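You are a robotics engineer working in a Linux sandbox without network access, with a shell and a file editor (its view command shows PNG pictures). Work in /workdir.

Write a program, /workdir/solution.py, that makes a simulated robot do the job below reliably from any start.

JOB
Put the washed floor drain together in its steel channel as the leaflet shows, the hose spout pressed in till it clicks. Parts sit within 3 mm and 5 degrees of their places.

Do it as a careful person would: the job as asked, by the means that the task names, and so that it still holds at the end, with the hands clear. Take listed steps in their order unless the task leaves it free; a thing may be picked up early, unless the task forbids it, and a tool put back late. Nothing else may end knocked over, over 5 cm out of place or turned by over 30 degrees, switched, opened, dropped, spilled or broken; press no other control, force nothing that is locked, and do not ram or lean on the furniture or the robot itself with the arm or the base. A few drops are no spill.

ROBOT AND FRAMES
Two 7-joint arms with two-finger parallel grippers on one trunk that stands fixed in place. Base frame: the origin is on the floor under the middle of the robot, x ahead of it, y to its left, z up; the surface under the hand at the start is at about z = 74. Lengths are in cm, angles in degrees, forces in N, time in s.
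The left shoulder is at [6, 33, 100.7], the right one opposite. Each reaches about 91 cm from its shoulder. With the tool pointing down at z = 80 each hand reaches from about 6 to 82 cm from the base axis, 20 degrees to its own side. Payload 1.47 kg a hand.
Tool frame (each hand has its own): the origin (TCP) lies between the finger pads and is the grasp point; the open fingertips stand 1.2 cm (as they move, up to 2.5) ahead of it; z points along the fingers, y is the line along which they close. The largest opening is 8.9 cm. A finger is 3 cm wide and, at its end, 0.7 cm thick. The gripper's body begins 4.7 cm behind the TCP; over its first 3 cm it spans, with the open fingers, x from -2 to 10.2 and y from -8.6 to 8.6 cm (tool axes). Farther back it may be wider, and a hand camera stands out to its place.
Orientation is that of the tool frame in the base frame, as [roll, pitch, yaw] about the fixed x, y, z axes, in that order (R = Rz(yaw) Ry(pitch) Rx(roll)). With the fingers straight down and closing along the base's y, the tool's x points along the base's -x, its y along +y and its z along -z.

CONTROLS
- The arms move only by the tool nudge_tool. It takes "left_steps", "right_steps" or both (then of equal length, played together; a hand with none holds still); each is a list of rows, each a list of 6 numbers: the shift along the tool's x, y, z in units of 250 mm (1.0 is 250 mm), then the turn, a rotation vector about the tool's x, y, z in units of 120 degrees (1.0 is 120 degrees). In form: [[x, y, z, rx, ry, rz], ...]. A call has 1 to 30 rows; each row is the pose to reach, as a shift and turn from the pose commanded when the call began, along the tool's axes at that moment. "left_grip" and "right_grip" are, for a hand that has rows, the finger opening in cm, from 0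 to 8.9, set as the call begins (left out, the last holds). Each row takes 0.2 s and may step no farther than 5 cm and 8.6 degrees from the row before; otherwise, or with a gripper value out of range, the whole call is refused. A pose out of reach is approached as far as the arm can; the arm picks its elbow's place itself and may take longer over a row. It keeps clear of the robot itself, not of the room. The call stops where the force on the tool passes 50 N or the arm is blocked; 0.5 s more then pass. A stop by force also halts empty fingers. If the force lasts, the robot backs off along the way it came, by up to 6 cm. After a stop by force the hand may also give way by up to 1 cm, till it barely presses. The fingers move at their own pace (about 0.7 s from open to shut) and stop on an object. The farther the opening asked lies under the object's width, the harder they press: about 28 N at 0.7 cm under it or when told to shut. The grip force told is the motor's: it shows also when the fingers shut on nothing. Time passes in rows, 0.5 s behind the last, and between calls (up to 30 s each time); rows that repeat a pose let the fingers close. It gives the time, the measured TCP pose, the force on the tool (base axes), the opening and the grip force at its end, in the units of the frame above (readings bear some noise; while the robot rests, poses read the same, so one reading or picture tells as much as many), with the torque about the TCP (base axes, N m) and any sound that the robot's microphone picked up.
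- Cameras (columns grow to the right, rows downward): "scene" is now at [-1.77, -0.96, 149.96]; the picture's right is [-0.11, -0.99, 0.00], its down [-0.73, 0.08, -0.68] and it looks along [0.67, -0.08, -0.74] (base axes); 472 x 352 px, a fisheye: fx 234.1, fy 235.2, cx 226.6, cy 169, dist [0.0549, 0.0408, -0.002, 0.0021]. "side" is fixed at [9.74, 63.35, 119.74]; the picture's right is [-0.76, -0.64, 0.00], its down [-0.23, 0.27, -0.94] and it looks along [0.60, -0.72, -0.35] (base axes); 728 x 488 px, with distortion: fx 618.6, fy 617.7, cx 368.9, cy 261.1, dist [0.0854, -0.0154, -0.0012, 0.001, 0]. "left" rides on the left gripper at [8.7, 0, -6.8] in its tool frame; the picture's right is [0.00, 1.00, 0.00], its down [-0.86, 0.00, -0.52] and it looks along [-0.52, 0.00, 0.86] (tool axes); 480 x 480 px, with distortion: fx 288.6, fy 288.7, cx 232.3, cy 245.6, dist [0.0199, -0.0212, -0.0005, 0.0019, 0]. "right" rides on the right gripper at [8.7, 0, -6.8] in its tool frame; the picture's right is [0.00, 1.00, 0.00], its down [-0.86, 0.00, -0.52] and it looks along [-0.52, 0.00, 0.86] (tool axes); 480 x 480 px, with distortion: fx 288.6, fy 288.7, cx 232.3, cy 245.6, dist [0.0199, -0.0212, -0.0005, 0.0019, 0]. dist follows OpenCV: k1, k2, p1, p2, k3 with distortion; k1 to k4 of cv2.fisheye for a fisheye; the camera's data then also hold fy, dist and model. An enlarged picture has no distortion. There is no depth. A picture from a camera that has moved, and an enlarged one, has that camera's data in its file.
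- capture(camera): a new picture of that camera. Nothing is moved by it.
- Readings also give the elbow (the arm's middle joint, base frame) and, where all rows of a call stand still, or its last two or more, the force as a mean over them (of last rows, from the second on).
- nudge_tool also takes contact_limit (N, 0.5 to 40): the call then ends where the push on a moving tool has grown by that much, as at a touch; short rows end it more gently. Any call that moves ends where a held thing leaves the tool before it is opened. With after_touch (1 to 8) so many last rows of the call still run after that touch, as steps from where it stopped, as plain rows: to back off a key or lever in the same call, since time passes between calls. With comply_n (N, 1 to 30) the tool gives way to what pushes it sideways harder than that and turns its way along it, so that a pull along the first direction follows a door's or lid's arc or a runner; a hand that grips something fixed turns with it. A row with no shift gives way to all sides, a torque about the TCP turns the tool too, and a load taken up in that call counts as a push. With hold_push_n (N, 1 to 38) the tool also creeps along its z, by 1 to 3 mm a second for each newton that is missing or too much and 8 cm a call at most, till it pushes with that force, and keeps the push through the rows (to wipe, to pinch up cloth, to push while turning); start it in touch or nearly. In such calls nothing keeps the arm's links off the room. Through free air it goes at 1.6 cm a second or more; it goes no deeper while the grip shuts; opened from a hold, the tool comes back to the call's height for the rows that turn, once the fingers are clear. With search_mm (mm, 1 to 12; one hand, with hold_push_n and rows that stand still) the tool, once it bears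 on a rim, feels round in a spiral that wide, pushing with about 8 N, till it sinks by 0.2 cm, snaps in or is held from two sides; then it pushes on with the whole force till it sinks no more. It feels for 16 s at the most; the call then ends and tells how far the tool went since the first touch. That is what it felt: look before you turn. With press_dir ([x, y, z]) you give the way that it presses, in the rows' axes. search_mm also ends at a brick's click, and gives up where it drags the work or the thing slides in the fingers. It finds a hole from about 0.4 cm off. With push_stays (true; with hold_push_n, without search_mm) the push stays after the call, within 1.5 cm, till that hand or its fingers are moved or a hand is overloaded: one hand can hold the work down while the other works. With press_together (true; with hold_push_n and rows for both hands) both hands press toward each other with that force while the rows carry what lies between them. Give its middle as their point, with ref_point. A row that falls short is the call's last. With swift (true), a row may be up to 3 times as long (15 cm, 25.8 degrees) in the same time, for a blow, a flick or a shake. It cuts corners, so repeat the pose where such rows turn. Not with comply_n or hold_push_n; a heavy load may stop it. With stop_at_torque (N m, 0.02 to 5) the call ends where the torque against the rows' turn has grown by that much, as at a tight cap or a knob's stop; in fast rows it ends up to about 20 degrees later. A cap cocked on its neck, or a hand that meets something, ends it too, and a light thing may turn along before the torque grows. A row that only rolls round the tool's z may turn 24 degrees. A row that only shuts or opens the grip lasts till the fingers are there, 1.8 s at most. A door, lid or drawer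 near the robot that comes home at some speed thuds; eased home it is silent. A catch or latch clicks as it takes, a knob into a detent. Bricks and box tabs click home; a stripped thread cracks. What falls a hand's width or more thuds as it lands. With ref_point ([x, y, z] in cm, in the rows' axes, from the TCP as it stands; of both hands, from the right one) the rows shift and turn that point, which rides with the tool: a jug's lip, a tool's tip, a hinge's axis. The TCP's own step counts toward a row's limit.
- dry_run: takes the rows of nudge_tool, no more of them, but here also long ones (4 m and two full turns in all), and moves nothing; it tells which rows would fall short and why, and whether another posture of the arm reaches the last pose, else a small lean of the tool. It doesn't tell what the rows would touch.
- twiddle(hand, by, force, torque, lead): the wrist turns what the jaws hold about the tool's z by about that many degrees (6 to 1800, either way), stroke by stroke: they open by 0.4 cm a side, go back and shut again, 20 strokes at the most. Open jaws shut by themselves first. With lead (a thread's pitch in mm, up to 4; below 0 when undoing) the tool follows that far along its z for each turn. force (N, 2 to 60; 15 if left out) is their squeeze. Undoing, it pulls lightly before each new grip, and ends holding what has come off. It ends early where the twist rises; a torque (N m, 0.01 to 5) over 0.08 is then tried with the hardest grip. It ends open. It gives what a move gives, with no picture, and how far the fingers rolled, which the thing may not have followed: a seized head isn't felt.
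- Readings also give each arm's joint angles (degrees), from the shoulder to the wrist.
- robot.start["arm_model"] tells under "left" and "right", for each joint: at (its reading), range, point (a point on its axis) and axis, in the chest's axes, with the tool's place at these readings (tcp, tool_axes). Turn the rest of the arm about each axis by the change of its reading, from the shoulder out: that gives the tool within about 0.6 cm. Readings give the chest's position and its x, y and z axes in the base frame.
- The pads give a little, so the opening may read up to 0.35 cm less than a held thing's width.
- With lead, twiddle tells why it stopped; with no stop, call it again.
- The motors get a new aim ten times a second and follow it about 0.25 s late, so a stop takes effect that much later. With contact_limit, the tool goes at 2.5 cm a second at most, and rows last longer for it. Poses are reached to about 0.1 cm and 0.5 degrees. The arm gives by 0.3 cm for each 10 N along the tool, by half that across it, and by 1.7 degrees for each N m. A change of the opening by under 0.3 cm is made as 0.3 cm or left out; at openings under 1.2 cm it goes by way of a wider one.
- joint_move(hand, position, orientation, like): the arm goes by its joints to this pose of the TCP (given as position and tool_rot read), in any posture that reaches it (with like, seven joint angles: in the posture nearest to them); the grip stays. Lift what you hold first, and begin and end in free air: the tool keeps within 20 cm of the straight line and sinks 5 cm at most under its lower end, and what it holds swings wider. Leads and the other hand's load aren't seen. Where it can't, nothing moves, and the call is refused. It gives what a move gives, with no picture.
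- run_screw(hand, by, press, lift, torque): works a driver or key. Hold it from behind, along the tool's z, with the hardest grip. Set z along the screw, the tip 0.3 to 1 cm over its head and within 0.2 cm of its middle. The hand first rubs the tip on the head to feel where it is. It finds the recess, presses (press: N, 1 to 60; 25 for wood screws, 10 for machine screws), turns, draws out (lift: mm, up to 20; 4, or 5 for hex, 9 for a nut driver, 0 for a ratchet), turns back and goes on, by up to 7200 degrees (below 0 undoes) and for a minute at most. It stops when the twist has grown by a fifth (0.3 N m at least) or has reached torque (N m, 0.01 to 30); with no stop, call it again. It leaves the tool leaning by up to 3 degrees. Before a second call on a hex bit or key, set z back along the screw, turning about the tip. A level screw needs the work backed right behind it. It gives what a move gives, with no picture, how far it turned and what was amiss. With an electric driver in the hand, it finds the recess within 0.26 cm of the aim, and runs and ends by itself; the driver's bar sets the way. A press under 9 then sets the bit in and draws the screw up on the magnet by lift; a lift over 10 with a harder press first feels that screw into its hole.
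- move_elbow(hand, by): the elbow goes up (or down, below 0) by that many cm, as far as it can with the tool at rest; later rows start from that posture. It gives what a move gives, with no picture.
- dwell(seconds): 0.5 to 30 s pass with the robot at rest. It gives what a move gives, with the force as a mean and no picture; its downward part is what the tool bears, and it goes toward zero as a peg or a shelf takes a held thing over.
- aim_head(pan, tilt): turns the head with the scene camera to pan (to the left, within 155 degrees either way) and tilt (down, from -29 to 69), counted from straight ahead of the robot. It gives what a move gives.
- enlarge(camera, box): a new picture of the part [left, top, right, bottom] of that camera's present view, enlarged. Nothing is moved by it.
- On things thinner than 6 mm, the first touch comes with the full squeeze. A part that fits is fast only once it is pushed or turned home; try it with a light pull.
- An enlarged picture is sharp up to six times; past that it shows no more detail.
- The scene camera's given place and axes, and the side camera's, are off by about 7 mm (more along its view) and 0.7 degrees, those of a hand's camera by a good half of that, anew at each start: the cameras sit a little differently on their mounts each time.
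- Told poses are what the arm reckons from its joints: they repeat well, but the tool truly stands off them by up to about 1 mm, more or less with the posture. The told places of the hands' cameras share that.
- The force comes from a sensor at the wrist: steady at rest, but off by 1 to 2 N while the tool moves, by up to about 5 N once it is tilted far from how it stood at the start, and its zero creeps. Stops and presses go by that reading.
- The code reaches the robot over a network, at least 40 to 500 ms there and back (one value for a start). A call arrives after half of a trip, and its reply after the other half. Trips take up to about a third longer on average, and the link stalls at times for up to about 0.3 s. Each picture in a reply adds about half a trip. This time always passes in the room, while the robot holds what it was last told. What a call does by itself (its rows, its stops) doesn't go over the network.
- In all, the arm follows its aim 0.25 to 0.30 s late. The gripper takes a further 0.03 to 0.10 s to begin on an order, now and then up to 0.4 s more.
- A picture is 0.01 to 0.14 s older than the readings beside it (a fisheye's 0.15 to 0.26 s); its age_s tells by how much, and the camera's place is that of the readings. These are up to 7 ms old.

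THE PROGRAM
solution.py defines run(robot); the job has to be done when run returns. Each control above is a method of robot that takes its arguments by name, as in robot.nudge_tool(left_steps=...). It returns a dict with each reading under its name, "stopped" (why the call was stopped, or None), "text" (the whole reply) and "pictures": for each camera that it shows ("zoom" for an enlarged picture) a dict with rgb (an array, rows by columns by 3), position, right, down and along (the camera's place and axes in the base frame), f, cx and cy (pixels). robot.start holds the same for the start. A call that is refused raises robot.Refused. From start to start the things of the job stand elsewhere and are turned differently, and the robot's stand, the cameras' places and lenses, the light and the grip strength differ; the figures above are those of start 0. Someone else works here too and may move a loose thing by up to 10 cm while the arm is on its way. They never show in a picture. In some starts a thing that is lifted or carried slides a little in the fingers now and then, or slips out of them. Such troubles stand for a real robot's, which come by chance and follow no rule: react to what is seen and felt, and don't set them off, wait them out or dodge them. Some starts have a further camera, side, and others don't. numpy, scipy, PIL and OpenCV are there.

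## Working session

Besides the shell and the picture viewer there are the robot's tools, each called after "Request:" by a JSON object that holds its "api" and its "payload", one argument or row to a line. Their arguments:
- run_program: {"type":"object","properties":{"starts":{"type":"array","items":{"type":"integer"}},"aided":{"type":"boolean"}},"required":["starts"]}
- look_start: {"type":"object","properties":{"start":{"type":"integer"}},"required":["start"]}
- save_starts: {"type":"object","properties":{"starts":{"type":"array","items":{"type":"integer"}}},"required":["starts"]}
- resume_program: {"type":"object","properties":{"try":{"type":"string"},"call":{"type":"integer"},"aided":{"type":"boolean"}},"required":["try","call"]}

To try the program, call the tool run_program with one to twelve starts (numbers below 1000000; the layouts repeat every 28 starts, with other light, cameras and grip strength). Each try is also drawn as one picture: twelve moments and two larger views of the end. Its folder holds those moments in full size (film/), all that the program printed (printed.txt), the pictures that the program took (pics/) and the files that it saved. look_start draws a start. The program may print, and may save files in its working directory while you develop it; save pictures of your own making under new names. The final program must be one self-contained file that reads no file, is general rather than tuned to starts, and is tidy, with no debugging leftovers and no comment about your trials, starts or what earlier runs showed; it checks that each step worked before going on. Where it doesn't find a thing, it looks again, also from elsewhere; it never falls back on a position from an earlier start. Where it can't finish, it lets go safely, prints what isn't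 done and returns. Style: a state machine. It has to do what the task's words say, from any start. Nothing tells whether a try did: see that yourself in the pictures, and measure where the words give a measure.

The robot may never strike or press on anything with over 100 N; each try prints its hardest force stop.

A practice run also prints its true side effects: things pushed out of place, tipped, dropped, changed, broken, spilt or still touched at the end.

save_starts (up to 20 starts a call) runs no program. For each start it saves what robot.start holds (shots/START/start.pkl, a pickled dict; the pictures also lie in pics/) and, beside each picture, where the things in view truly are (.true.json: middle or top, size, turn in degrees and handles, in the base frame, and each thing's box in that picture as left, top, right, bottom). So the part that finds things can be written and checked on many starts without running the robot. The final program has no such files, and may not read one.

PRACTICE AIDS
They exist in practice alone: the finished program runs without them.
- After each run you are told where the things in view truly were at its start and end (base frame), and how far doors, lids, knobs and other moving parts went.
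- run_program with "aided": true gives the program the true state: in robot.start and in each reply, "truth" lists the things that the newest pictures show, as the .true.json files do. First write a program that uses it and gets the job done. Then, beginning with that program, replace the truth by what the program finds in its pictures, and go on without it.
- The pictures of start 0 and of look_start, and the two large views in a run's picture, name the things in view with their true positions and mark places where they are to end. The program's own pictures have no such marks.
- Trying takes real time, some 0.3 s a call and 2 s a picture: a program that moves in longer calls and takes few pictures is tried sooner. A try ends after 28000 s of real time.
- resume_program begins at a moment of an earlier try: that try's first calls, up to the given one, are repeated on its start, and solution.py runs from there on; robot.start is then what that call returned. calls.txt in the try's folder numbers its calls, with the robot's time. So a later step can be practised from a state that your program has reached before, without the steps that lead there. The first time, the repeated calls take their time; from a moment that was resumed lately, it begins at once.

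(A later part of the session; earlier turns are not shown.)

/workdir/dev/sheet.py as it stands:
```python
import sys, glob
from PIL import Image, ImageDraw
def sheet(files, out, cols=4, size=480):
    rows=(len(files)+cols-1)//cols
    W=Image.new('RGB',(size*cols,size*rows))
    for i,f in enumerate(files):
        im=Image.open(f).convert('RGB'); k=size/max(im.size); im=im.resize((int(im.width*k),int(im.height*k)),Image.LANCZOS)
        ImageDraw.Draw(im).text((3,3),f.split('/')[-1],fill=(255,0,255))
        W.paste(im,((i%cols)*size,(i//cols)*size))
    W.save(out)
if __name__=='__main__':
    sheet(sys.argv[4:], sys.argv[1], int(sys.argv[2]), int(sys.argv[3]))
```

```bash
cd /workdir/runs/013_start6; ls | head -8; ls | wc -l; head -110 log.txt | cut -c1-230
```

```text
calls.txt
film
film.png
log.txt
pics
printed.txt
s000_prepare.pkl
s004_survey.pkl
539
PREPARE  real 0 call 0
  c1 joint l n0 t3 [ 30.    50.02 107.96] F [0.3 0.  0.2] w 8.88 0.1 q [-41 -46  -1 140   9  76 -43] 
  c2 dwell r n0 t4 [ 38.7   -6.25 107.7 ] F [0.1 0.3 0.3] w 8.88 0.1 q [  38  -11    1  111    0   80 -141] 
  c3 joint r n0 t7 [ 29.91 -49.95 108.  ] F [ 0.6 -0.4  0.3] w 8.88 0.1 q [-41 -47  -1 140   9  76 -43] 
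  c4 dwell r n0 t8 [ 29.96 -49.93 108.01] F [ 0.8 -0.3  0.3] w 8.88 0.1 q [-41 -47  -1 140   9  76 -44] 
SURVEY  real 4 call 4
  c5 nudge l n14 t12 [ 49.96  19.92 112.  ] F [1.2 0.6 0. ] w 8.88 0.1 q [-29 -43  41 137  29  37  -3] 
  c6 joint l n0 t13 [ 50.02  20.   111.95] F [1.1 0.3 0. ] w 8.88 0.1 q [ 21 -31   0 138 -24  36  35] 
  c7 dwell r n0 t14 [ 29.96 -49.95 108.  ] F [ 0.7 -0.5  0.2] w 8.88 0.1 q [-41 -47  -1 140   9  76 -44] 
    v0  
  c9 nudge l n14 t18 [ 29.92  49.95 107.94] F [ 0.6  0.1 -0.2] w 8.88 0.1 q [  8 -59 -30 139 -23  80 -11] 
  c10 joint l n0 t20 [ 30.02  50.05 107.98] F [0.3 0.  0.1] w 8.88 0.0 q [-41 -46  -1 140   9  76 -44] 
  c11 dwell r n0 t21 [ 29.99 -50.   108.  ] F [ 0.7 -0.3  0.4] w 8.88 0.1 q [-41 -47  -1 140   9  76 -44] 
  c12 nudge r n14 t24 [ 49.99 -19.99 112.08] F [ 1.3 -0.7  0.6] w 8.88 0.0 q [-28 -42  40 137  28  37  -2] 
  c13 joint r n0 t26 [ 50.03 -20.02 111.93] F [ 1.5 -0.7  0.4] w 8.88 0.1 q [ 20 -31   0 138 -24  35  35] 
  c14 dwell r n0 t27 [ 50.01 -20.01 111.98] F [ 1.6 -0.7  0.3] w 8.88 0.0 q [ 20 -31   0 138 -24  35  35] 
    v1 0.20 0.54 0.25 0.23 J0.98 J1.60 J0.71 J0.69 0.23 0.24 0.15 J0.62 J0.72 J0.59  | hannel e[ 0.32 -0.14 -0.91] tilt 1/0
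CALIBRATE  real 19 call 15
  c16 nudge r n15 t35 [ 51.67   4.81 108.63] F [ 0.7 -0.2  0.4] w 8.88 0.1 q [ 38  13   5  84  -9  71 -45] 
  c17 nudge r n9 t38 [ 44.33  16.43 103.28] F [ 0.4 -0.1  0.3] w 8.88 0.0 q [ 43  34  16  61  -8  87 -79] 
    v2 0.56 0.32 0.56 J2.32 J1.93 J2.32 0.56  | hannel e[ 0.32 -0.14 -0.91] tilt 1/0
  c19 nudge r n15 t42 [ 50.32  11.05 103.13] F [0.1 0.  0.4] w 8.88 0.1 q [44 33  1 61  0 86  1] 
  c20 nudge r n15 t46 [ 55.52   5.24 103.27] F [ 0.5 -0.2  0. ] w 8.88 0.0 q [ 47  33 -16  61   9  86  78] 
  c21 nudge r n1 t46 [ 55.37   5.28 103.26] F [0.5 0.  0.3] w 8.88 0.2 q [ 47  33 -16  61   8  86  79] 
    v3 0.39 0.37 0.57 J1.96 J2.07 J2.21 0.57  | hannel e[ 0.32 -0.14 -0.91] tilt 1/0
  c23 nudge r n11 t50 [ 47.83   3.28 103.16] F [0.3 0.  0.4] w 8.88 0.1 q [ 61  16 -24  87   6  78 142] 
  c24 joint r n0 t52 [ 47.86   3.28 103.29] F [0.6 0.1 0.5] w 8.88 0.1 q [ 41  15   0  87   0  78 146] 
  c25 dwell r n0 t53 [ 47.85   3.28 103.28] F [0.3 0.  0.4] w 8.88 0.1 q [ 41  15   0  87   0  78 146] 
    v4 0.38 0.37 0.57 J1.28 J1.53 J2.08 0.57  | hannel e[ 0.32 -0.14 -0.91] tilt 1/0
  c27 nudge r n15 t57 [ 49.79   8.52 103.9 ] F [ 0.5 -0.1  0.2] w 8.88 0.2 q [34 19 11 84 -1 70 58] 
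  c28 nudge r n14 t61 [ 51.07  12.72 104.56] F [ 0.6 -0.6  0.3] w 8.88 0.0 q [ 27  23  22  80  -5  64 -12] 
  c29 joint r n0 t62 [ 51.12  12.71 104.55] F [ 0.4 -0.5  0.3] w 8.88 0.0 q [ 43  22   1  80   4  64 -17] 
  c30 dwell r n0 t63 [ 51.11  12.71 104.53] F [ 0.4 -0.6  0.2] w 8.88 0.2 q [ 43  22   2  80   4  64 -17] 
    v5 0.46 0.35 0.53 J2.08 J1.85 J2.21 0.53  | hannel e[ 0.32 -0.14 -0.91] tilt 1/0
  c32 nudge r n15 t68 [ 41.95   9.7  108.55] F [ 0.2 -0.1  0.2] w 8.88 0.2 q [  37   13   15   83   -2   80 -104] 
  c33 nudge r n8 t70 [ 38.33   7.87 110.13] F [ 0.2 -0.1  0.3] w 8.88 0.1 q [  35   10   19   84   -3   87 -141] 
    v6 0.52 0.27 0.52 J2.32 J1.91 J2.32 0.52 0.55  | hannel e[ 0.32 -0.14 -0.91] tilt 1/0
  c35 nudge r n15 t75 [ 46.45 -25.36 111.78] F [ 0.  -0.2  0.4] w 8.88 0.0 q [ 11 -16  -1 110   0  82 -93] 
  c36 nudge r n15 t78 [ 32.47 -48.39 108.91] F [ 1.4 -0.2  0.2] w 8.88 0.0 q [-16 -45 -13 136  -3  76 -39] 
  c37 nudge r n3 t79 [ 30.04 -50.05 107.97] F [ 0.8 -0.3  0.4] w 8.88 0.0 q [-21 -48 -14 140  -3  75 -31] 
  c38 joint r n0 t80 [ 29.99 -50.04 108.01] F [ 0.8 -0.1  0.3] w 8.88 0.0 q [-41 -46  -1 140   9  76 -44] 
  c39 dwell r n0 t82 [ 29.98 -50.03 108.02] F [ 0.8 -0.3  0.2] w 8.88 0.0 q [-41 -46  -1 140   9  76 -43] 
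  c40 nudge l n15 t85 [ 56.64  18.31 106.62] F [ 0.1  0.5 -0.1] w 8.88 0.0 q [-14   9  33  92  -4  79  -6] 
  c41 nudge l n5 t87 [ 56.68   6.78 103.42] F [ 0.1  0.  -0.1] w 8.88 0.0 q [ -2  23  39  81 -14  81   6] 
  c42 joint l n0 t88 [ 56.76   6.86 103.39] F [-0.1  0.  -0.1] w 8.88 0.1 q [27 19  0 82  0 80 -3] 
  c43 dwell r n0 t90 [ 29.99 -50.01 108.03] F [ 0.7 -0.5  0.3] w 8.88 0.0 q [-41 -46  -1 140   9  76 -43] 
    v7 0.43 0.44 J2.02 J2.09 0.44  | hannel e[ 0.32 -0.14 -0.91] tilt 1/0
  c45 nudge l n15 t94 [ 53.95  17.71 103.27] F [ 0.2 -0.1 -0.1] w 8.88 0.1 q [ 27   4  -9 101   1  74  77] 
  c46 nudge l n1 t95 [ 53.88  17.55 103.25] F [ 0.2 -0.1  0. ] w 8.88 0.0 q [ 27   5  -9 100   1  75  77] 
    v8 0.59 0.29 0.58 J2.20 J0.96 J2.20 0.59  | hannel e[ 0.32 -0.14 -0.91] tilt 1/0
  c48 nudge l n15 t99 [ 49.87  11.41 103.32] F [0.  0.  0.2] w 8.88 0.0 q [ 28   2  -2 103   0  75  -5] 
  c49 nudge l n15 t103 [ 45.08   6.01 103.35] F [0.2 0.  0.1] w 8.88 0.1 q [ 31  -1   4 107   0  74 -87] 
  c50 nudge l n4 t104 [ 44.26   5.27 103.31] F [ 0.1 -0.1 -0.2] w 8.88 0.1 q [ 32  -1   4 108   0  74 -99] 
    v9 0.33 0.45 0.55 J1.13 J1.96 J2.09 0.55  | hannel e[ 0.32 -0.14 -0.91] tilt 1/0
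  c52 nudge l n15 t109 [ 44.65   9.28 103.47] F [ 0.  -0.2 -0.2] w 8.88 0.0 q [ 26  -5   5 111   0  74  -9] 
  c53 nudge l n15 t112 [ 44.72  13.14 103.46] F [ 0.  -0.2 -0.1] w 8.88 0.0 q [ 19  -9   8 115   1  73  80] 
  c54 nudge l n14 t116 [ 44.41  16.49 103.34] F [-0.1 -0.1  0. ] w 8.88 0.0 q [ 16 -12   7 118   1  73 157] 
    v10 0.45 0.41 0.55 J2.23 J2.12 J2.29 0.55  | hannel e[ 0.32 -0.14 -0.91] tilt 1/0
  c56 nudge l n14 t120 [ 53.94  17.7  103.26] F [ 0.   0.  -0.1] w 8.88 0.0 q [ 15   5   3 100   0  75  78] 
  table 73.31698173315341 [('left', array([-0.17, -0.43, -0.24]), array([-0.21,  0.11,  0.07]), array([0., 0., 0.])), ('right', array([-0.06,  0.36, -0.63]), array([-0.2 ,  0.06,  0.08]), array([0., 0., 0.]))]
    v11 0.59 0.29 0.58 J2.18 J0.95 J2.18 0.59 0.55  | hannel e[ 0.03 -0.03 -0.66] tilt 0/0
TAKE_STOCK  real 78 call 57
TAKE_STOCK  real 97 call 57
  c58 nudge l n14 t144 [ 55.85  38.03 110.97] F [0.8 0.1 0.1] w 8.88 0.0 q [  8 -21 -15 128   9  38 -23] 
    v12 0.08 0.19 J0.90 J1.09 J1.41 J0.93 J0.69 J0.81 J0.81 J0.75 J0.58 J0.83 J0.50 J0.66  | hannel e[ 0.03 -0.03 -0.66] tilt 0/0 | seal e[ 0.59 -0.06 -0.68] tilt 0/0 | r trap e[ 0.67  0.09 -0.75] tilt 0/0 | basket e[-0.04 -0.16 -
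  c60 nudge l n11 t147 [ 30.02  50.11 108.  ] F [0.6 0.1 0. ] w 8.88 0.2 q [-11 -51 -20 140  -9  75 -25] 
  c61 joint l n0 t148 [ 29.97  50.01 107.99] F [ 0.2 -0.2  0.2] w 8.88 0.0 q [-41 -46  -1 140   9  76 -43] 
  c62 dwell r n0 t149 [ 29.99 -50.01 108.02] F [ 0.6 -0.4  0.2] w 8.88 0.0 q [-41 -46  -1 140   9  76 -43] 
  c63 nudge r n11 t152 [ 56.06 -37.96 111.14] F [ 0.9 -0.8  0.4] w 8.88 0.0 q [-26 -20  14 126  26  41 -36] 
    v13 0.40 0.27 0.24 0.13 0.18 0.16 J0.88 J1.25 J1.58 J0.90 J0.87 J0.59 J0.64 J0.80  | hannel e[ 0.03 -0.03 -0.66] tilt 0/0 | seal e[ 0.46 -0.16 -0.68] tilt 0/0 | r trap e[ 0.55 -0.06 -0.75] tilt 0/0 | p tube e[ 0.42 -0.15 -0.68
NEXT_PART  real 128 call 64
FIND seal real 128 call 64
  c65 nudge r n11 t172 [ 29.93 -50.01 107.92] F [ 0.6 -0.7  0.4] w 8.88 0.1 q [-41 -47  -2 140   9  75 -43] 
  c66 nudge l n15 t176 [50.67 23.06 91.37] F [0.  0.  0.1] w 8.88 0.1 q [-16   1  29 125  -1  54 -32] 
  c67 joint l n0 t177 [50.66 23.19 91.24] F [-0.1 -0.1 -0.1] w 8.88 0.0 q [-16   1  29 125  -1  54 -32] 
  c68 dwell r n0 t178 [ 29.97 -50.   107.94] F [ 0.4 -0.6  0.5] w 8.88 0.0 q [-41 -47  -2 140   9  75 -43] 
    v14 0.65 0.23 0.20 0.65 0.19 0.24 J2.51 J1.64 J1.78 J2.51 J1.60 J1.81  | hannel e[ 0.03 -0.03 -0.66] tilt 0/0 | seal e[ 0.46 -0.16 -0.68] tilt 0/0
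  c70 nudge l n15 t182 [50.77 30.1  91.39] F [ 0.2 -0.4  0. ] w 8.88 0.0 q [-19   0  22 126   0  54  49] 
  c71 nudge l n1 t183 [50.75 30.01 91.2 ] F [-0.2 -0.1 -0.1] w 8.88 0.1 q [-19   0  22 127   0  54  49] 
  c72 joint l n0 t184 [50.75 30.11 91.31] F [-0.1 -0.1 -0.2] w 8.88 0.0 q [-19   0  22 127   0  54  49] 
  c73 dwell r n0 t186 [ 29.97 -50.   107.94] F [ 0.6 -0.3  0.3] w 8.88 0.1 q [-41 -47  -2 140   9  75 -43] 
    v15 0.65 0.16 0.28 0.65 0.13 0.28 J2.52 J1.07 J1.85 J2.52 J1.04 J1.85 J2.52  | hannel e[ 0.03 -0.03 -0.66] tilt 0/0 | seal e[ 0.1  -0.11 -0.63] tilt 0/0
PLAN seal real 144 call 74
  -> PICK left cost 0.51 grip [0.21 2.18 3.38] lean 8 w 1.4
PICK seal real 146 call 74
  c75 nudge l n15 t191 [48.4  28.19 89.4 ] F [-0.1  0.2 -0.1] w 3.17 0.0 q [-15   2  24 126  -6  58 -29] 
  c76 nudge l n1 t192 [48.4 28.2 89.4] F [-0.2  0.1 -0.1] w 3.17 0.0 q [-15   2  24 126  -6  58 -29] 
  c77 joint l n0 t194 [48.42 28.23 89.4 ] F [ 0.  -0.1 -0.3] w 3.17 0.0 q [  8   2   1 126  -5  58 -30] 
  c78 dwell r n0 t195 [ 29.97 -50.   107.94] F [ 0.4 -0.6  0.3] w 8.88 0.1 q [-41 -47  -2 140   9  75 -43] 
    v16 0.71  | hannel e[ 0.03 -0.03 -0.66] tilt 0/0 | seal e[ 0.02 -0.03 -0.63] tilt 0/0
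  c80 nudge l n20 L6 t199 [48.28 28.28 79.79] F [-0.1 -0.3 -0.1] w 3.17 0.0 q [  7  12   1 132  -7  43 -28] 
    v17 0.63  | hannel e[ 0.03 -0.03 -0.66] tilt 0/0 | seal e[ 0.03  0.01 -0.63] tilt 0/0
  c82 nudge l n11 L6 t202 [48.34 28.34 76.75] F [-0.3  0.2 -0.2] w 3.17 0.1 q [  7  17   1 132  -7  39 -28] 
    v18 0.55  | hannel e[ 0.03 -0.03 -0.66] tilt 0/0 | seal e[ 0.02  0.   -0.64] tilt 0/0
  c84 nudge l n2 t204 [48.23 28.27 76.76] F [-0.3 -0.2 -0.2] w 3.17 0.1 q [  7  16   1 132  -7  38 -28] 
  c85 nudge l n4 t205 [48.26 28.31 76.8 ] F [-0.5  0.   2.5] w 1.45 28.2 q [  7  16   1 132  -7  38 -28] 
  c86 nudge l n8 t208 [48.21 28.27 89.34] F [-0.1  0.1 -0.3] w 1.45 28.7 q [  7   2   2 127  -5  58 -30] 
INSPECT seal real 160 call 86
  -> SEAT left cost 0.37 grip [1.61 1.48 3.47] lean 8 w 1.4
    v19 0.59 0.32 0.59 0.27 0.29 0.16  | hannel e[ 0.03 -0.03 -0.66] tilt 0/0 | seal e[-0.1   0.03 -0.66] tilt 1/1
SEAT seal real 161 call 87
  c88 nudge l n9 t210 [51.21 12.52 89.54] F [-0.2  0.1 -0.3] w 1.45 27.4 q [ 16  14  10 110  -7  62 -31] 
    v20 0.54 0.60 0.29 0.59 0.26 0.28 0.21  | hannel e[-0.02  0.04 -0.61] tilt 0/0 | seal e[-0.03  0.07 -0.72] tilt 0/0
    v21   | hannel e[-0.02  0.04 -0.61] tilt 0/0 | seal e[-0.03  0.07 -0.62] tilt 0/0
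  c91 nudge l n18 L5 t215 [51.08 12.59 82.63] F [-0.1 -0.2  0. ] w 1.45 28.3 q [ 17  20  10 115  -9  52 -29] 
    v22 0.62 0.35 0.39 0.22 0.29 0.26  | hannel e[-0.02  0.04 -0.61] tilt 0/0 | seal e[-0.04  0.12 -0.66] tilt 0/0
  c93 nudge l n2 t216 [51.2  12.52 82.77] F [ 0.1 -0.2 -0.3] w 1.45 27.9 q [ 16  20  10 114  -8  53 -30] 
  c94 nudge l n9 L4.5 t219 [51.12 12.49 82.01] F [-0.2  0.   0.4] w 1.45 28.2 q [ 16  21  10 115  -9  52 -30] stopped in row 9 (left hand): the force on the tool changed by as much as was asked; the commanded pose now li
  c95 nudge l n2 t220 [51.06 12.48 82.74] F [ 0.   0.1 -0.2] w 1.45 27.6 q [ 16  20  10 114  -9  53 -30] 
    v23 0.63 0.34 0.41 0.21 0.26 0.20  | hannel e[-0.02  0.04 -0.61] tilt 0/0 | seal e[-0.04  0.09 -0.73] tilt 0/0
```

```bash
cd /workdir/runs/013_start6; sed -n 110,150p log.txt | cut -c1-200; grep -n "TROUBLE\|^[A-Z]" log.txt | sed -n 10,70p | cut -c1-100 | tr '\n' ';'; grep "v1[23] " log.txt | cut -c80-700; python /workdir/dev/sheet.py /workdir/pics/s.png 3 480 v012.jpg v013.jpg v014.jpg v019.jpg v020.jpg v022.jpg
```

```text
    v23 0.63 0.34 0.41 0.21 0.26 0.20  | hannel e[-0.02  0.04 -0.61] tilt 0/0 | seal e[-0.04  0.09 -0.73] tilt 0/0
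  c97 nudge l n1 L5 t221 [51.05 12.59 82.68] F [-0.1  0.2 -0.2] w 1.45 27.5 q [ 17  20  10 115  -9  53 -29] 
    v24 0.62 0.32 0.41 0.25 0.27 0.25  | hannel e[-0.02  0.04 -0.61] tilt 0/0 | seal e[-0.05  0.1  -0.68] tilt 1/1
  c99 nudge l n2 t222 [51.12 12.54 82.72] F [ 0.  -0.1 -0.1] w 1.45 28.0 q [ 16  20  10 114  -9  53 -30] 
  c100 nudge l n9 L4.5 t224 [51.11 12.54 82.03] F [-0.2  0.1  0.3] w 1.45 28.0 q [ 16  21  10 115  -9  52 -30] stopped in row 8 (left hand): the force on the tool changed by as much as was asked; the 
  c101 nudge l n2 t225 [51.08 12.56 82.63] F [ 0.1 -0.1 -0.3] w 1.45 28.1 q [ 16  20  10 114  -9  53 -30] 
    v25 0.60 0.34 0.34 0.27 0.28 0.26  | hannel e[-0.02  0.04 -0.61] tilt 0/0 | seal e[-0.03  0.03 -0.72] tilt 0/0
  c103 nudge l n1 L5 t226 [50.98 12.54 82.72] F [-0.1  0.  -0.3] w 1.45 28.2 q [ 16  20  10 115  -9  53 -30] 
    v26 0.61 0.33 0.39 0.30 0.27 0.24  | hannel e[-0.02  0.04 -0.61] tilt 0/0 | seal e[-0.04  0.03 -0.73] tilt 0/0
  c105 nudge l n2 t228 [50.88 12.61 82.75] F [ 0.  -0.1 -0.2] w 1.45 27.4 q [ 16  20  10 115  -9  52 -30] 
  c106 nudge l n9 L4.5 t230 [50.92 12.6  82.01] F [-0.4 -0.1  0.3] w 1.45 27.8 q [ 16  21  10 115  -9  52 -30] stopped in row 8 (left hand): the force on the tool changed by as much as was asked; the 
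  c107 nudge l n2 t231 [50.95 12.54 82.76] F [ 0.1 -0.1 -0.2] w 1.45 28.2 q [ 16  20  10 114  -9  53 -29] 
    v27 0.61 0.35 0.42 0.27 0.26 0.21  | hannel e[-0.02  0.04 -0.61] tilt 0/0 | seal e[-0.09  0.05 -0.73] tilt 1/0
  c109 nudge l n1 L5 t232 [51.31 12.54 82.64] F [ 0.1 -0.2 -0.4] w 1.45 27.9 q [ 16  20  10 114  -9  52 -30] 
    v28 0.60 0.31 0.33 0.30 0.28 0.26  | hannel e[-0.02  0.04 -0.61] tilt 0/0 | seal e[-0.03  0.11 -0.74] tilt 0/0
  c111 nudge l n2 t233 [51.28 12.56 82.71] F [ 0.  -0.1 -0.4] w 1.45 27.6 q [ 16  20  10 114  -9  53 -30] 
  c112 nudge l n8 L4.5 t236 [51.28 12.52 82.01] F [-0.5  0.1  0.6] w 1.45 28.2 q [ 16  21  10 114  -9  52 -30] stopped in row 8 (left hand): the force on the tool changed by as much as was asked; the 
  c113 nudge l n2 t236 [51.27 12.52 82.71] F [ 0.2 -0.1 -0.2] w 1.45 28.2 q [ 16  20  10 114  -8  53 -30] 
    v29 0.61 0.32 0.38 0.24 0.29 0.26  | hannel e[-0.02  0.04 -0.61] tilt 0/0 | seal e[-0.08  0.03 -0.74] tilt 0/0
  c115 nudge l n1 L5 t238 [51.03 12.41 82.69] F [ 0.1  0.  -0.5] w 1.45 27.6 q [ 16  20  10 114  -8  53 -30] 
    v30 0.62 0.34 0.37 0.24 0.26 0.25  | hannel e[-0.02  0.04 -0.61] tilt 0/0 | seal e[-0.03  0.09 -0.63] tilt 0/0
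  c117 nudge l n2 t239 [51.17 12.41 82.71] F [-0.1  0.  -0.2] w 1.45 27.9 q [ 16  20  10 114  -8  52 -30] 
  c118 nudge l n9 L4.5 t241 [51.1  12.43 81.98] F [-0.2  0.   0.2] w 1.39 28.3 q [ 16  21  10 115  -9  51 -30] stopped in row 8 (left hand): the force on the tool changed by as much as was asked; the 
  c119 nudge l n2 t242 [51.08 12.44 82.65] F [ 0.1 -0.1 -0.4] w 1.39 28.5 q [ 16  20  10 115  -8  52 -30] 
    v31 0.60 0.35 0.34 0.31 0.27 0.22  | hannel e[-0.02  0.04 -0.61] tilt 0/0 | seal e[-0.01  0.1  -0.69] tilt 1/1
  c121 nudge l n1 L5 t243 [51.16 12.67 82.67] F [ 0.1 -0.1 -0.3] w 1.39 27.8 q [ 16  20  10 114  -8  53 -31] 
    v32 0.60 0.35 0.37 0.20 0.27 0.25  | hannel e[-0.02  0.04 -0.61] tilt 0/0 | seal e[-0.08  0.06 -0.68] tilt 0/0
  c123 nudge l n2 t244 [51.13 12.79 82.76] F [-0.2  0.  -0.4] w 1.39 27.6 q [ 16  20  10 114  -8  53 -30] 
  c124 nudge l n9 L4.5 t247 [51.09 12.74 82.01] F [-0.1  0.   0.2] w 1.39 28.4 q [ 16  21  10 115  -8  52 -31] stopped in row 8 (left hand): the force on the tool changed by as much as was asked; the 
  c125 nudge l n2 t248 [51.11 12.69 82.69] F [-0.1 -0.1 -0.4] w 1.39 27.6 q [ 16  20  10 115  -8  52 -31] 
  TROUBLE the seal does not go in
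RECOVER seal real 205 call 125
  c126 nudge l n5 t249 [51.12 12.71 88.94] F [ 0.  -0.1 -0.2] w 1.39 27.7 q [ 15  14  11 111  -6  61 -32] 
  c127 nudge l n10 t252 [ 53.18   4.98 102.94] F [ 0.   0.  -0.3] w 1.39 27.5 q [ 19  15  14  89  -4  78 -27] 
    v33 0.19 0.52 J1.17 J1.64 0.52  | hannel e[ 0.04 -0.07 -0.64] tilt 0/0 | seal e[ 0.04 -0.01 -0.67] tilt 7/7
INSPECT seal real 210 call 128
  -> SEAT left cost 0.39 grip [1.66 1.46 3.48] lean 7 w 1.4
    v34 0.58 0.32 0.47 0.30 0.23 0.19  | hannel e[ 0.04 -0.07 -0.64] tilt 0/0 | seal e[ 0.03  0.02 -0.71] tilt 7/7
SEAT seal real 211 call 129
  c130 nudge l n9 t256 [51.22 12.41 89.48] F [-0.3  0.  -0.1] w 1.39 28.1 q [ 15  14  12 111  -6  62 -32] 
    v35 0.54 0.56 0.32 0.56 0.28 0.25 0.18  | hannel e[-0.03  0.05 -0.62] tilt 0/0 | seal e[-0.01  0.07 -0.69] tilt 1/1
98:INSPECT seal real 160 call 86;101:SEAT seal real 161 call 87;140:  TROUBLE the seal does not go in;141:RECOVER seal real 205 call 125;145:INSPECT seal real 210 call 128;148:SEAT seal real 211 call 129;186:  TROUBLE the seal does not go in;187:RECOVER seal real 255 call 166;191:INSPECT seal real 260 call 169;194:SEAT seal real 262 call 170;231:  TROUBLE the seal does not go in;232:RECOVER seal real 306 call 206;236:INSPECT seal real 311 call 209;239:SEAT seal real 313 call 210;273:  TROUBLE the seal does not go in;274:RECOVER seal real 354 call 243;278:INSPECT seal real 360 call 246;281:SEAT seal real 361 call 247;315:  TROUBLE the seal does not go in;316:RECOVER seal real 400 call 280;320:INSPECT seal real 406 call 283;323:SEAT seal real 407 call 284;357:  TROUBLE the seal does not go in;358:RECOVER seal real 448 call 317;362:INSPECT seal real 454 call 320;365:SEAT seal real 456 call 321;374:CHECK seal real 470 call 329;379:  TROUBLE the seal does not show in its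 place;381:RECOVER seal real 477 call 334;384:FIND seal real 480 call 336;388:FIND seal real 485 call 339;389:TAKE_STOCK seal real 485 call 339;403:FIND seal real 532 call 352;408:FIND seal real 559 call 356;414:FIND seal real 568 call 361;418:FIND seal real 571 call 364;431:FIND seal real 593 call 376;437:FIND seal real 599 call 381;442:FIND seal real 606 call 385;448:FIND seal real 614 call 390;454:FIND seal real 622 call 395;460:FIND seal real 629 call 400;466:FIND seal real 636 call 405;472:FIND seal real 643 call 410;478:FIND seal real 651 call 415;484:FIND seal real 659 call 420;490:FIND seal real 666 call 425;498:FIND seal real 674 call 432;504:FIND seal real 681 call 437;510:FIND seal real 688 call 442;514:FIND seal real 691 call 445;527:PLAN seal real 712 call 457;528:  TROUBLE there is no way to take the seal;529:RECOVER seal real 715 call 457;532:FIND seal real 722 call 459;541:FIND seal real 734 call 467;545:FIND seal real 738 call 470;558:FIND seal real 757 call 482;564:FIND seal real 764 call 487;570:FIND seal real 771 call 492;576:FIND seal real 777 call 497;0.50 J0.66  | hannel e[ 0.03 -0.03 -0.66] tilt 0/0 | seal e[ 0.59 -0.06 -0.68] tilt 0/0 | r trap e[ 0.67  0.09 -0.75] tilt 0/0 | basket e[-0.04 -0.16 -0.57] tilt 156/0 | r comb e[ 0.57  0.29 -0.66] tilt 0/0 | r comb e[ 0.15  0.15 -0.66] tilt 0/0 | grate e[ 0.6  -0.37 -0.68] tilt 0/0 |  spout e[ 0.27 -0.21 -0.68] tilt 104/104
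 J0.80  | hannel e[ 0.03 -0.03 -0.66] tilt 0/0 | seal e[ 0.46 -0.16 -0.68] tilt 0/0 | r trap e[ 0.55 -0.06 -0.75] tilt 0/0 | p tube e[ 0.42 -0.15 -0.68] tilt 0/0 | basket e[ 0.42 -0.19 -0.73] tilt 0/0 | r comb e[ 0.5   0.56 -0.66] tilt 0/0 | r comb e[ 0.09  0.47 -0.66] tilt 0/0 | grate e[ 0.66  0.45 -0.68] tilt 0/0 |  spout e[ 0.23  0.09 -0.68] tilt 104/104
```

View /workdir/pics/s.png

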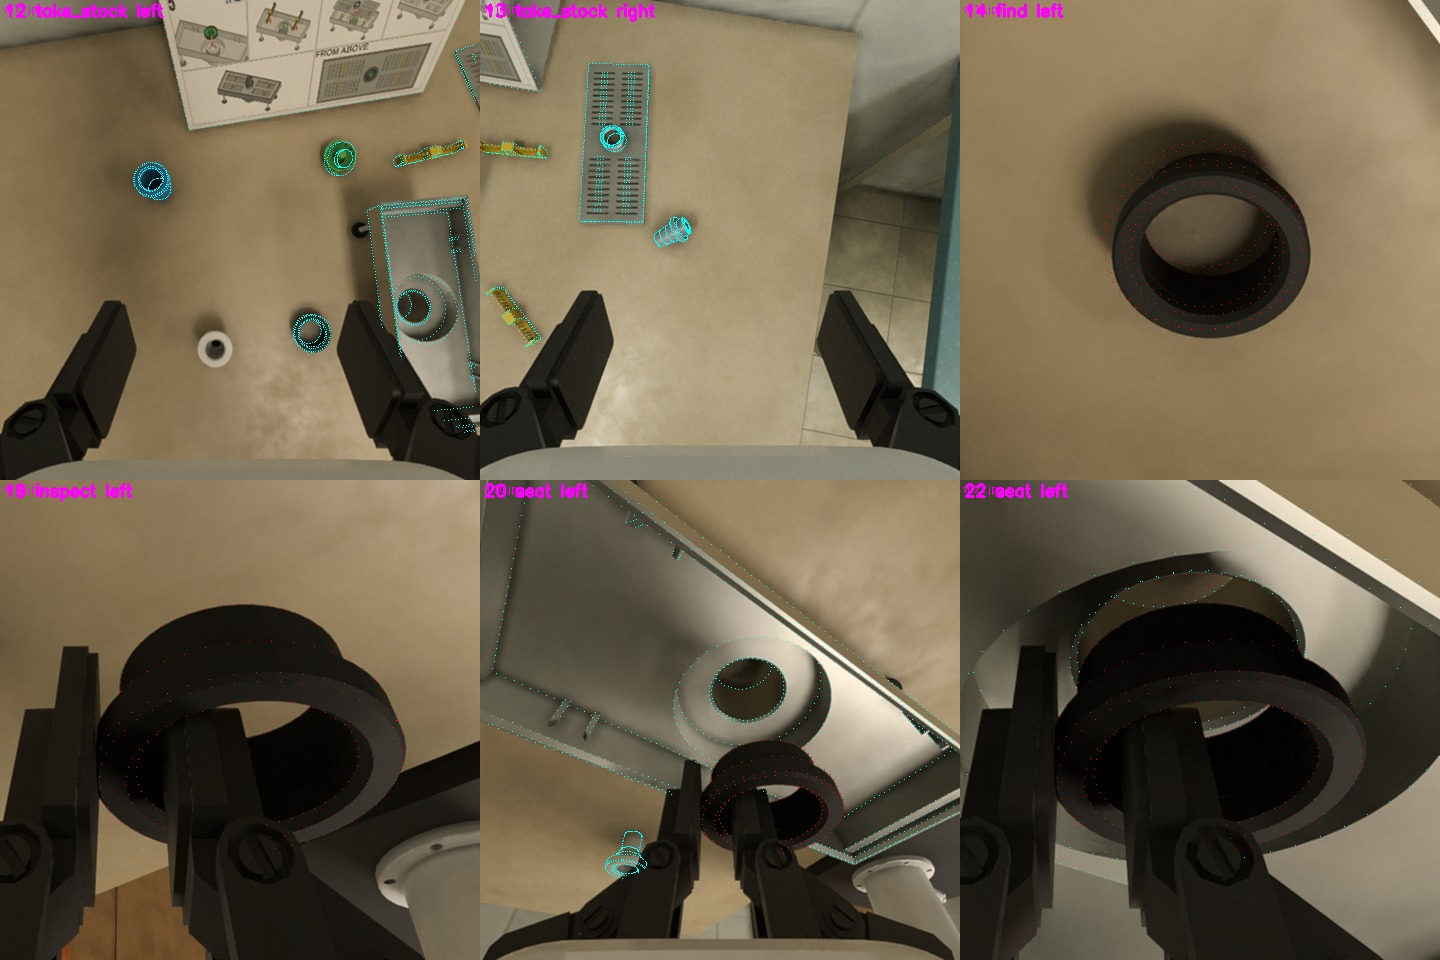

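```bash
cd /workdir/runs/013_start6; sed -n 365,402p log.txt | cut -c1-250; grep -m1 "commanded pose now" log.txt | cut -c100-; n=$(sed -n 375,380p log.txt | grep -o "v[0-9]*" | head -1); echo $n; python - <<'E'
import pickle,glob
E
python /workdir/dev/sheet.py /workdir/pics/s.png 3 400 v114.jpg v115.jpg v116.jpg v117.jpg v118.jpg v119.jpg
```

```text
SEAT seal real 456 call 321
  c322 nudge l n9 t463 [51.5  11.96 89.52] F [-0.1 -0.4  0.2] w 1.35 26.9 q [ 10  16  16 109  -6  63 -49] 
    v110 0.55 0.57 0.29 0.56 0.26 0.24 0.18  | hannel e[-0.03  0.02 -0.61] tilt 0/0 | seal e[-0.08  0.1  -0.66] tilt 0/0
    v111   | hannel e[-0.03  0.02 -0.61] tilt 0/0 | seal e[-0.08  0.1  -0.66] tilt 0/0
  c325 nudge l n17 L5 t468 [51.39 12.04 82.72] F [-0.1 -0.4 -0.1] w 1.35 27.1 q [ 11  21  15 113  -8  53 -47] 
    v112 0.61 0.32 0.34 0.23 0.26 0.23  | hannel e[-0.03  0.02 -0.61] tilt 0/0 | seal e[ 0.    0.09 -0.67] tilt 0/0
  c327 nudge l n8 L4.5 t470 [51.4  12.09 81.99] F [0.1 0.  0.7] w 1.35 26.9 q [ 11  22  15 114  -8  52 -47] stopped in row 8 (left hand): the force on the tool changed by as much as was asked; the commanded pose now li
  c328 nudge l n4 t472 [51.33 12.02 82.05] F [-2.3 -1.   1.5] w 2.21 0.1 q [ 11  22  15 114  -8  52 -47] 
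  c329 nudge l n6 t474 [51.32 12.11 91.08] F [ 0.2 -0.5 -0.3] w 2.24 0.0 q [ 10  14  16 108  -5  65 -49] 
CHECK seal real 470 call 329
  c330 nudge l n3 t475 [49.77  9.57 91.92] F [ 0.2 -0.4  0. ] w 2.24 0.1 q [ 11   8  18 115  -3  57 -45] 
    v113   | hannel e[-0.03  0.02 -0.61] tilt 0/0 | seal e[  1.82   2.84 -10.5 ] tilt 0/5
  c332 nudge l n15 t479 [51.33 12.21 91.95] F [ 0.3 -0.6 -0.1] w 2.24 0.0 q [ 15   8  10 115  -2  57  41] 
  c333 nudge l n1 t480 [51.32 12.22 91.94] F [ 0.3 -0.5  0.1] w 2.24 0.1 q [ 15   8  10 115  -2  57  41] 
  TROUBLE the seal does not show in its place
    v114 0.49 0.15 0.09 0.08  | hannel e[ 0.01 -0.04 -0.59] tilt 0/0 | seal e[ -3.02   1.98 -12.25] tilt 4/5
RECOVER seal real 477 call 334
  c335 nudge l n6 t482 [ 54.89  16.9  103.08] F [ 0.1 -0.4  0. ] w 2.24 0.1 q [13  7  6 98 -1 75 64] 
    v115 0.46 0.22 0.46 J1.70 J1.35 J1.70 0.47  | hannel e[ 0.04 -0.03 -0.66] tilt 0/0 | seal e[ -7.72  -3.42 -26.78] tilt 0/6
FIND seal real 480 call 336
  c337 nudge l n5 t485 [53.46 13.99 91.13] F [ 0.1 -0.4  0. ] w 2.24 0.1 q [ 14  11   8 113  -2  56  53] 
    v116 0.31 0.09 J0.95 J0.62 J0.95  | hannel e[ 0.04 -0.03 -0.66] tilt 0/0
    v117   | hannel e[ 0.04 -0.03 -0.66] tilt 0/0
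FIND seal real 485 call 339
TAKE_STOCK seal real 485 call 339
  c340 nudge l n10 t488 [ 41.87   4.07 112.03] F [ 1.   0.  -0.1] w 2.24 0.2 q [ 26 -24  19 126 -22  52  55] 
  c341 joint l n0 t490 [ 42.01   4.02 112.  ] F [1.1 0.  0.1] w 2.24 0.1 q [ 47 -22   2 125 -32  56  62] 
  c342 dwell r n0 t491 [ 29.97 -50.   107.94] F [0.5 0.  0.5] w 8.88 0.1 q [-40 -47  -2 140   9  75 -43] 
    v118   | hannel e[ 0.04 -0.03 -0.66] tilt 0/0 | r trap e[ 0.55 -0.06 -0.75] tilt 0/0 | p tube e[ 0.42 -0.15 -0.68] tilt 0/0 | basket e[ 0.42 -0.19 -0.73] tilt 0/0 | r comb e[ 0.5   0.56 -0.66] tilt 0/0 | r comb e[ 0.09  0.47 -0.66] tilt 0/0 | gra
  c344 nudge l n15 t494 [ 34.71  46.44 108.36] F [ 0.7  0.1 -0.1] w 2.24 0.1 q [ 29 -56 -33 135 -32  83   8] 
  c345 nudge l n3 t496 [ 30.04  49.99 108.02] F [ 0.9 -0.2  0.1] w 2.24 0.1 q [ 24 -67 -36 137 -33  88   0] 
  c346 joint l n0 t498 [ 30.    49.98 108.01] F [ 0.4 -0.3  0.3] w 2.24 0.1 q [-41 -47  -1 140   9  76 -44]  heard: thud
  c347 dwell r n0 t499 [ 29.97 -50.   107.94] F [ 0.3 -0.3  0.5] w 8.88 0.2 q [-40 -47  -2 140   9  75 -43] 
  c348 nudge r n15 t503 [ 44.11  -9.61 111.57] F [ 1.  -0.7  0.6] w 8.88 0.0 q [-30 -47  51 126  24  57  14] 
  c349 nudge r n3 t504 [ 41.87  -4.02 111.98] F [ 0.8 -0.4  0.5] w 8.88 0.1 q [-27 -50  54 125  28  55  18] 
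  c350 joint r n0 t506 [ 42.02  -4.02 111.97] F [ 1.1 -0.4  0.7] w 8.88 0.0 q [ 48 -22   2 125 -32  56  63] 
  c351 dwell r n0 t507 [ 41.99  -4.02 112.02] F [ 1.1 -0.5  0.7] w 8.88 0.1 q [ 48 -22   2 125 -32  56  63] 
    v119 J0.93 J1.27 J1.76 J0.91 J0.78 J0.94 J0.83 J0.75 J0.95 J0.95 J0.90 J0.83 J1.03 J0.67  | hannel e[ 0.04 -0.03 -0.66] tilt 0/0 | seal e[  4.27 -40.96   0.75] tilt 72/0 | p tube e[43.64 -0.96 -1.15] tilt 71/0 | basket e[ 0.56  0.16 -0.73] tilt 0
9  52 -30] stopped in row 9 (left hand): the force on the tool changed by as much as was asked; the commanded pose now li
v113
```

```bash
cd /workdir/runs/013_start6; python /workdir/dev/sheet.py /workdir/pics/s.png 3 480 v112.jpg v115.jpg v117.jpg; python - <<'E'
import pickle
for n in (112,113,114,115,117):
    d=pickle.load(open(f'v{n:03d}.pkl','rb')); h=d['after']['hands']['left']
    print(n,[ (t['centre'],t['tilt']) for t in d['truth'] if 'seal' in t['name']], h['pose'][:3,3].round(2))
E
grep -n "seal" /workdir/dev/e[4-9].py | cut -c1-200 | head; grep -h -A3 "w 2\.\|w 3\.\|w 4\.4" /workdir/runs/00[89]*/printed.txt | cut -c1-150 | head -30
```

```text
112 [([49.1, 11.6, 81.1], 0)] [51.39 12.04 82.72]
113 [([47.3, 8.9, 90.2], 5)] [49.77  9.57 91.92]
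114 [([52.1, 9.7, 90.2], 5)] [51.32 12.22 91.94]
115 [([56.8, 15.1, 101.3], 6)] [ 54.89  16.9  103.08]
117 [([54.8, 11.8, 89.4], 5)] [53.46 13.99 91.13]
/workdir/dev/e5.py:29:    do(b, 'left', 'drain seal', (46.7, 26.8), -95, 0, 1.7, 5.8, 3.65, -95, push=35)
/workdir/dev/e6.py:6:    b.move(h, g, R, grip=7.8, step=2.5); tz(b, h, S, 6, 'drain seal')
/workdir/dev/e6.py:8:        hold(b, h, w); rep(b, h, 'shut'); tz(b, h, S, 6, 'drain seal')
/workdir/dev/e6.py:10:        b.move(h, g + [0, 0, dz], R, step=1); rep(b, h, 'lift'); tz(b, h, np.array(S) + [0, 0, dz], 6, 'drain seal')
/workdir/dev/e7.py:25:    do(b, 'left', 'drain seal', np.array([46.7, 26.8, 75.75]) + off, R, 1.4, C + [0, 0, 3.65 + 1.75] + off, R, push=30)
/workdir/dev/e8.py:6:    b.move(h, p + [0, 0, 4], R, step=2); tz(b, h, C + [0, 0, 6], 6, 'drain seal')
/workdir/dev/e8.py:12:    b.move(h, e + [0, 0, 5], R); tz(b, h, C + [0, 0, 6], 6, 'drain seal')
drain seal down 7.4  [44.56, 26.98, 78.31] F [0.2, -0.3, -0.1] w 3.37 0.0 []
shut 9.2  [44.53, 26.99, 78.29] F [0.2, 0.1, -0.1] w 1.35 23.3 []
lift 11.4  [44.48, 27.0, 94.4] F [0.6, 0.2, 0.0] w 1.35 23.5 []
   truth [([46.7, 26.8, 91.4], -128.0, 2)]
--
hair comb down 33.7  [45.4, -6.34, 77.34] F [0.7, -0.2, 0.4] w 3.4 0.0 []
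shut 36.2  [45.34, -6.29, 77.3] F [0.4, -0.1, 0.2] w 1.39 19.3 []
lift 38.6  [45.33, -6.29, 93.35] F [0.4, 0.0, -0.1] w 1.39 19.0 []
   truth [([45.3, -6.3, 91.2], 140.0, 0), ([72.8, 0.5, 75.1], -176.0, 0)]
--
open 50.2  [40.33, 12.49, 84.76] F [0.5, -0.2, 0.4] w 2.01 0.1 []
   truth [([40.3, 12.5, 82.6], 175.0, 0), ([72.8, 0.5, 75.1], -176.0, 0)]
jm 53.5 None [ 0.03  0.04 -0.05] [13. 52. -0. 56. -1. 63.  4.] [13.2, 51.6, 0.0, 55.7, -0.5, 62.6, 4.2]
drain grate down 55.1  [77.1, -16.68, 77.05] F [0.6, -0.4, 0.6] w 6.01 0.0 []
shut 56.9  [77.05, -16.69, 77.1] F [0.5, -0.4, 0.6] w 3.99 27.6 []
lift 59.2  [77.01, -16.63, 92.99] F [1.2, -0.4, -3.3] w 3.99 27.7 []
   truth [([77.5, -16.5, 90.9], 9.0, 0)]
jm 61.1 None [-0.08  0.   -0.05] [50. 25. -2. 88. -8. 61. 58.] [49.2, 25.0, -0.2, 88.5, -9.1, 60.9, 58.1]
over 61.1  [48.61, 11.74, 94.95] F [0.9, -0.5, -3.2] w 3.99 27.7 []
   settle [0.12 0.02 0.1 ] -> [-0.01 -0.01 -0.08] [0.4  0.07 0.07]
   settle [-0.01 -0.01 -0.08] -> [ 0.   -0.01  0.09] [-0.11 -0.09 -0.02]
   truth [([49.1, 11.7, 86.9], -5.0, 0)]
touch 66.3 stopped in row 7 (right hand): the force on the tool changed [48.66, 11.73, 87.07] F [0.3, -0.3, -1.8] w 3.99 27.7 []
   above seat [-0.03 -0.01  0.17]
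   truth [([49.1, 11.7, 85.0], -5.0, 0)]
push 68.2 stopped in row 6 (right hand): the force on the tool changed [48.67, 11.78, 87.06] F [0.8, -0.2, -1.8] w 3.99 27.8 []
   above seat [-0.02  0.04  0.16]
   truth [([49.1, 11.8, 85.0], -5.0, 0)]
open 69.9  [48.63, 11.71, 87.06] F [0.5, -0.2, 0.4] w 4.55 0.0 []
```

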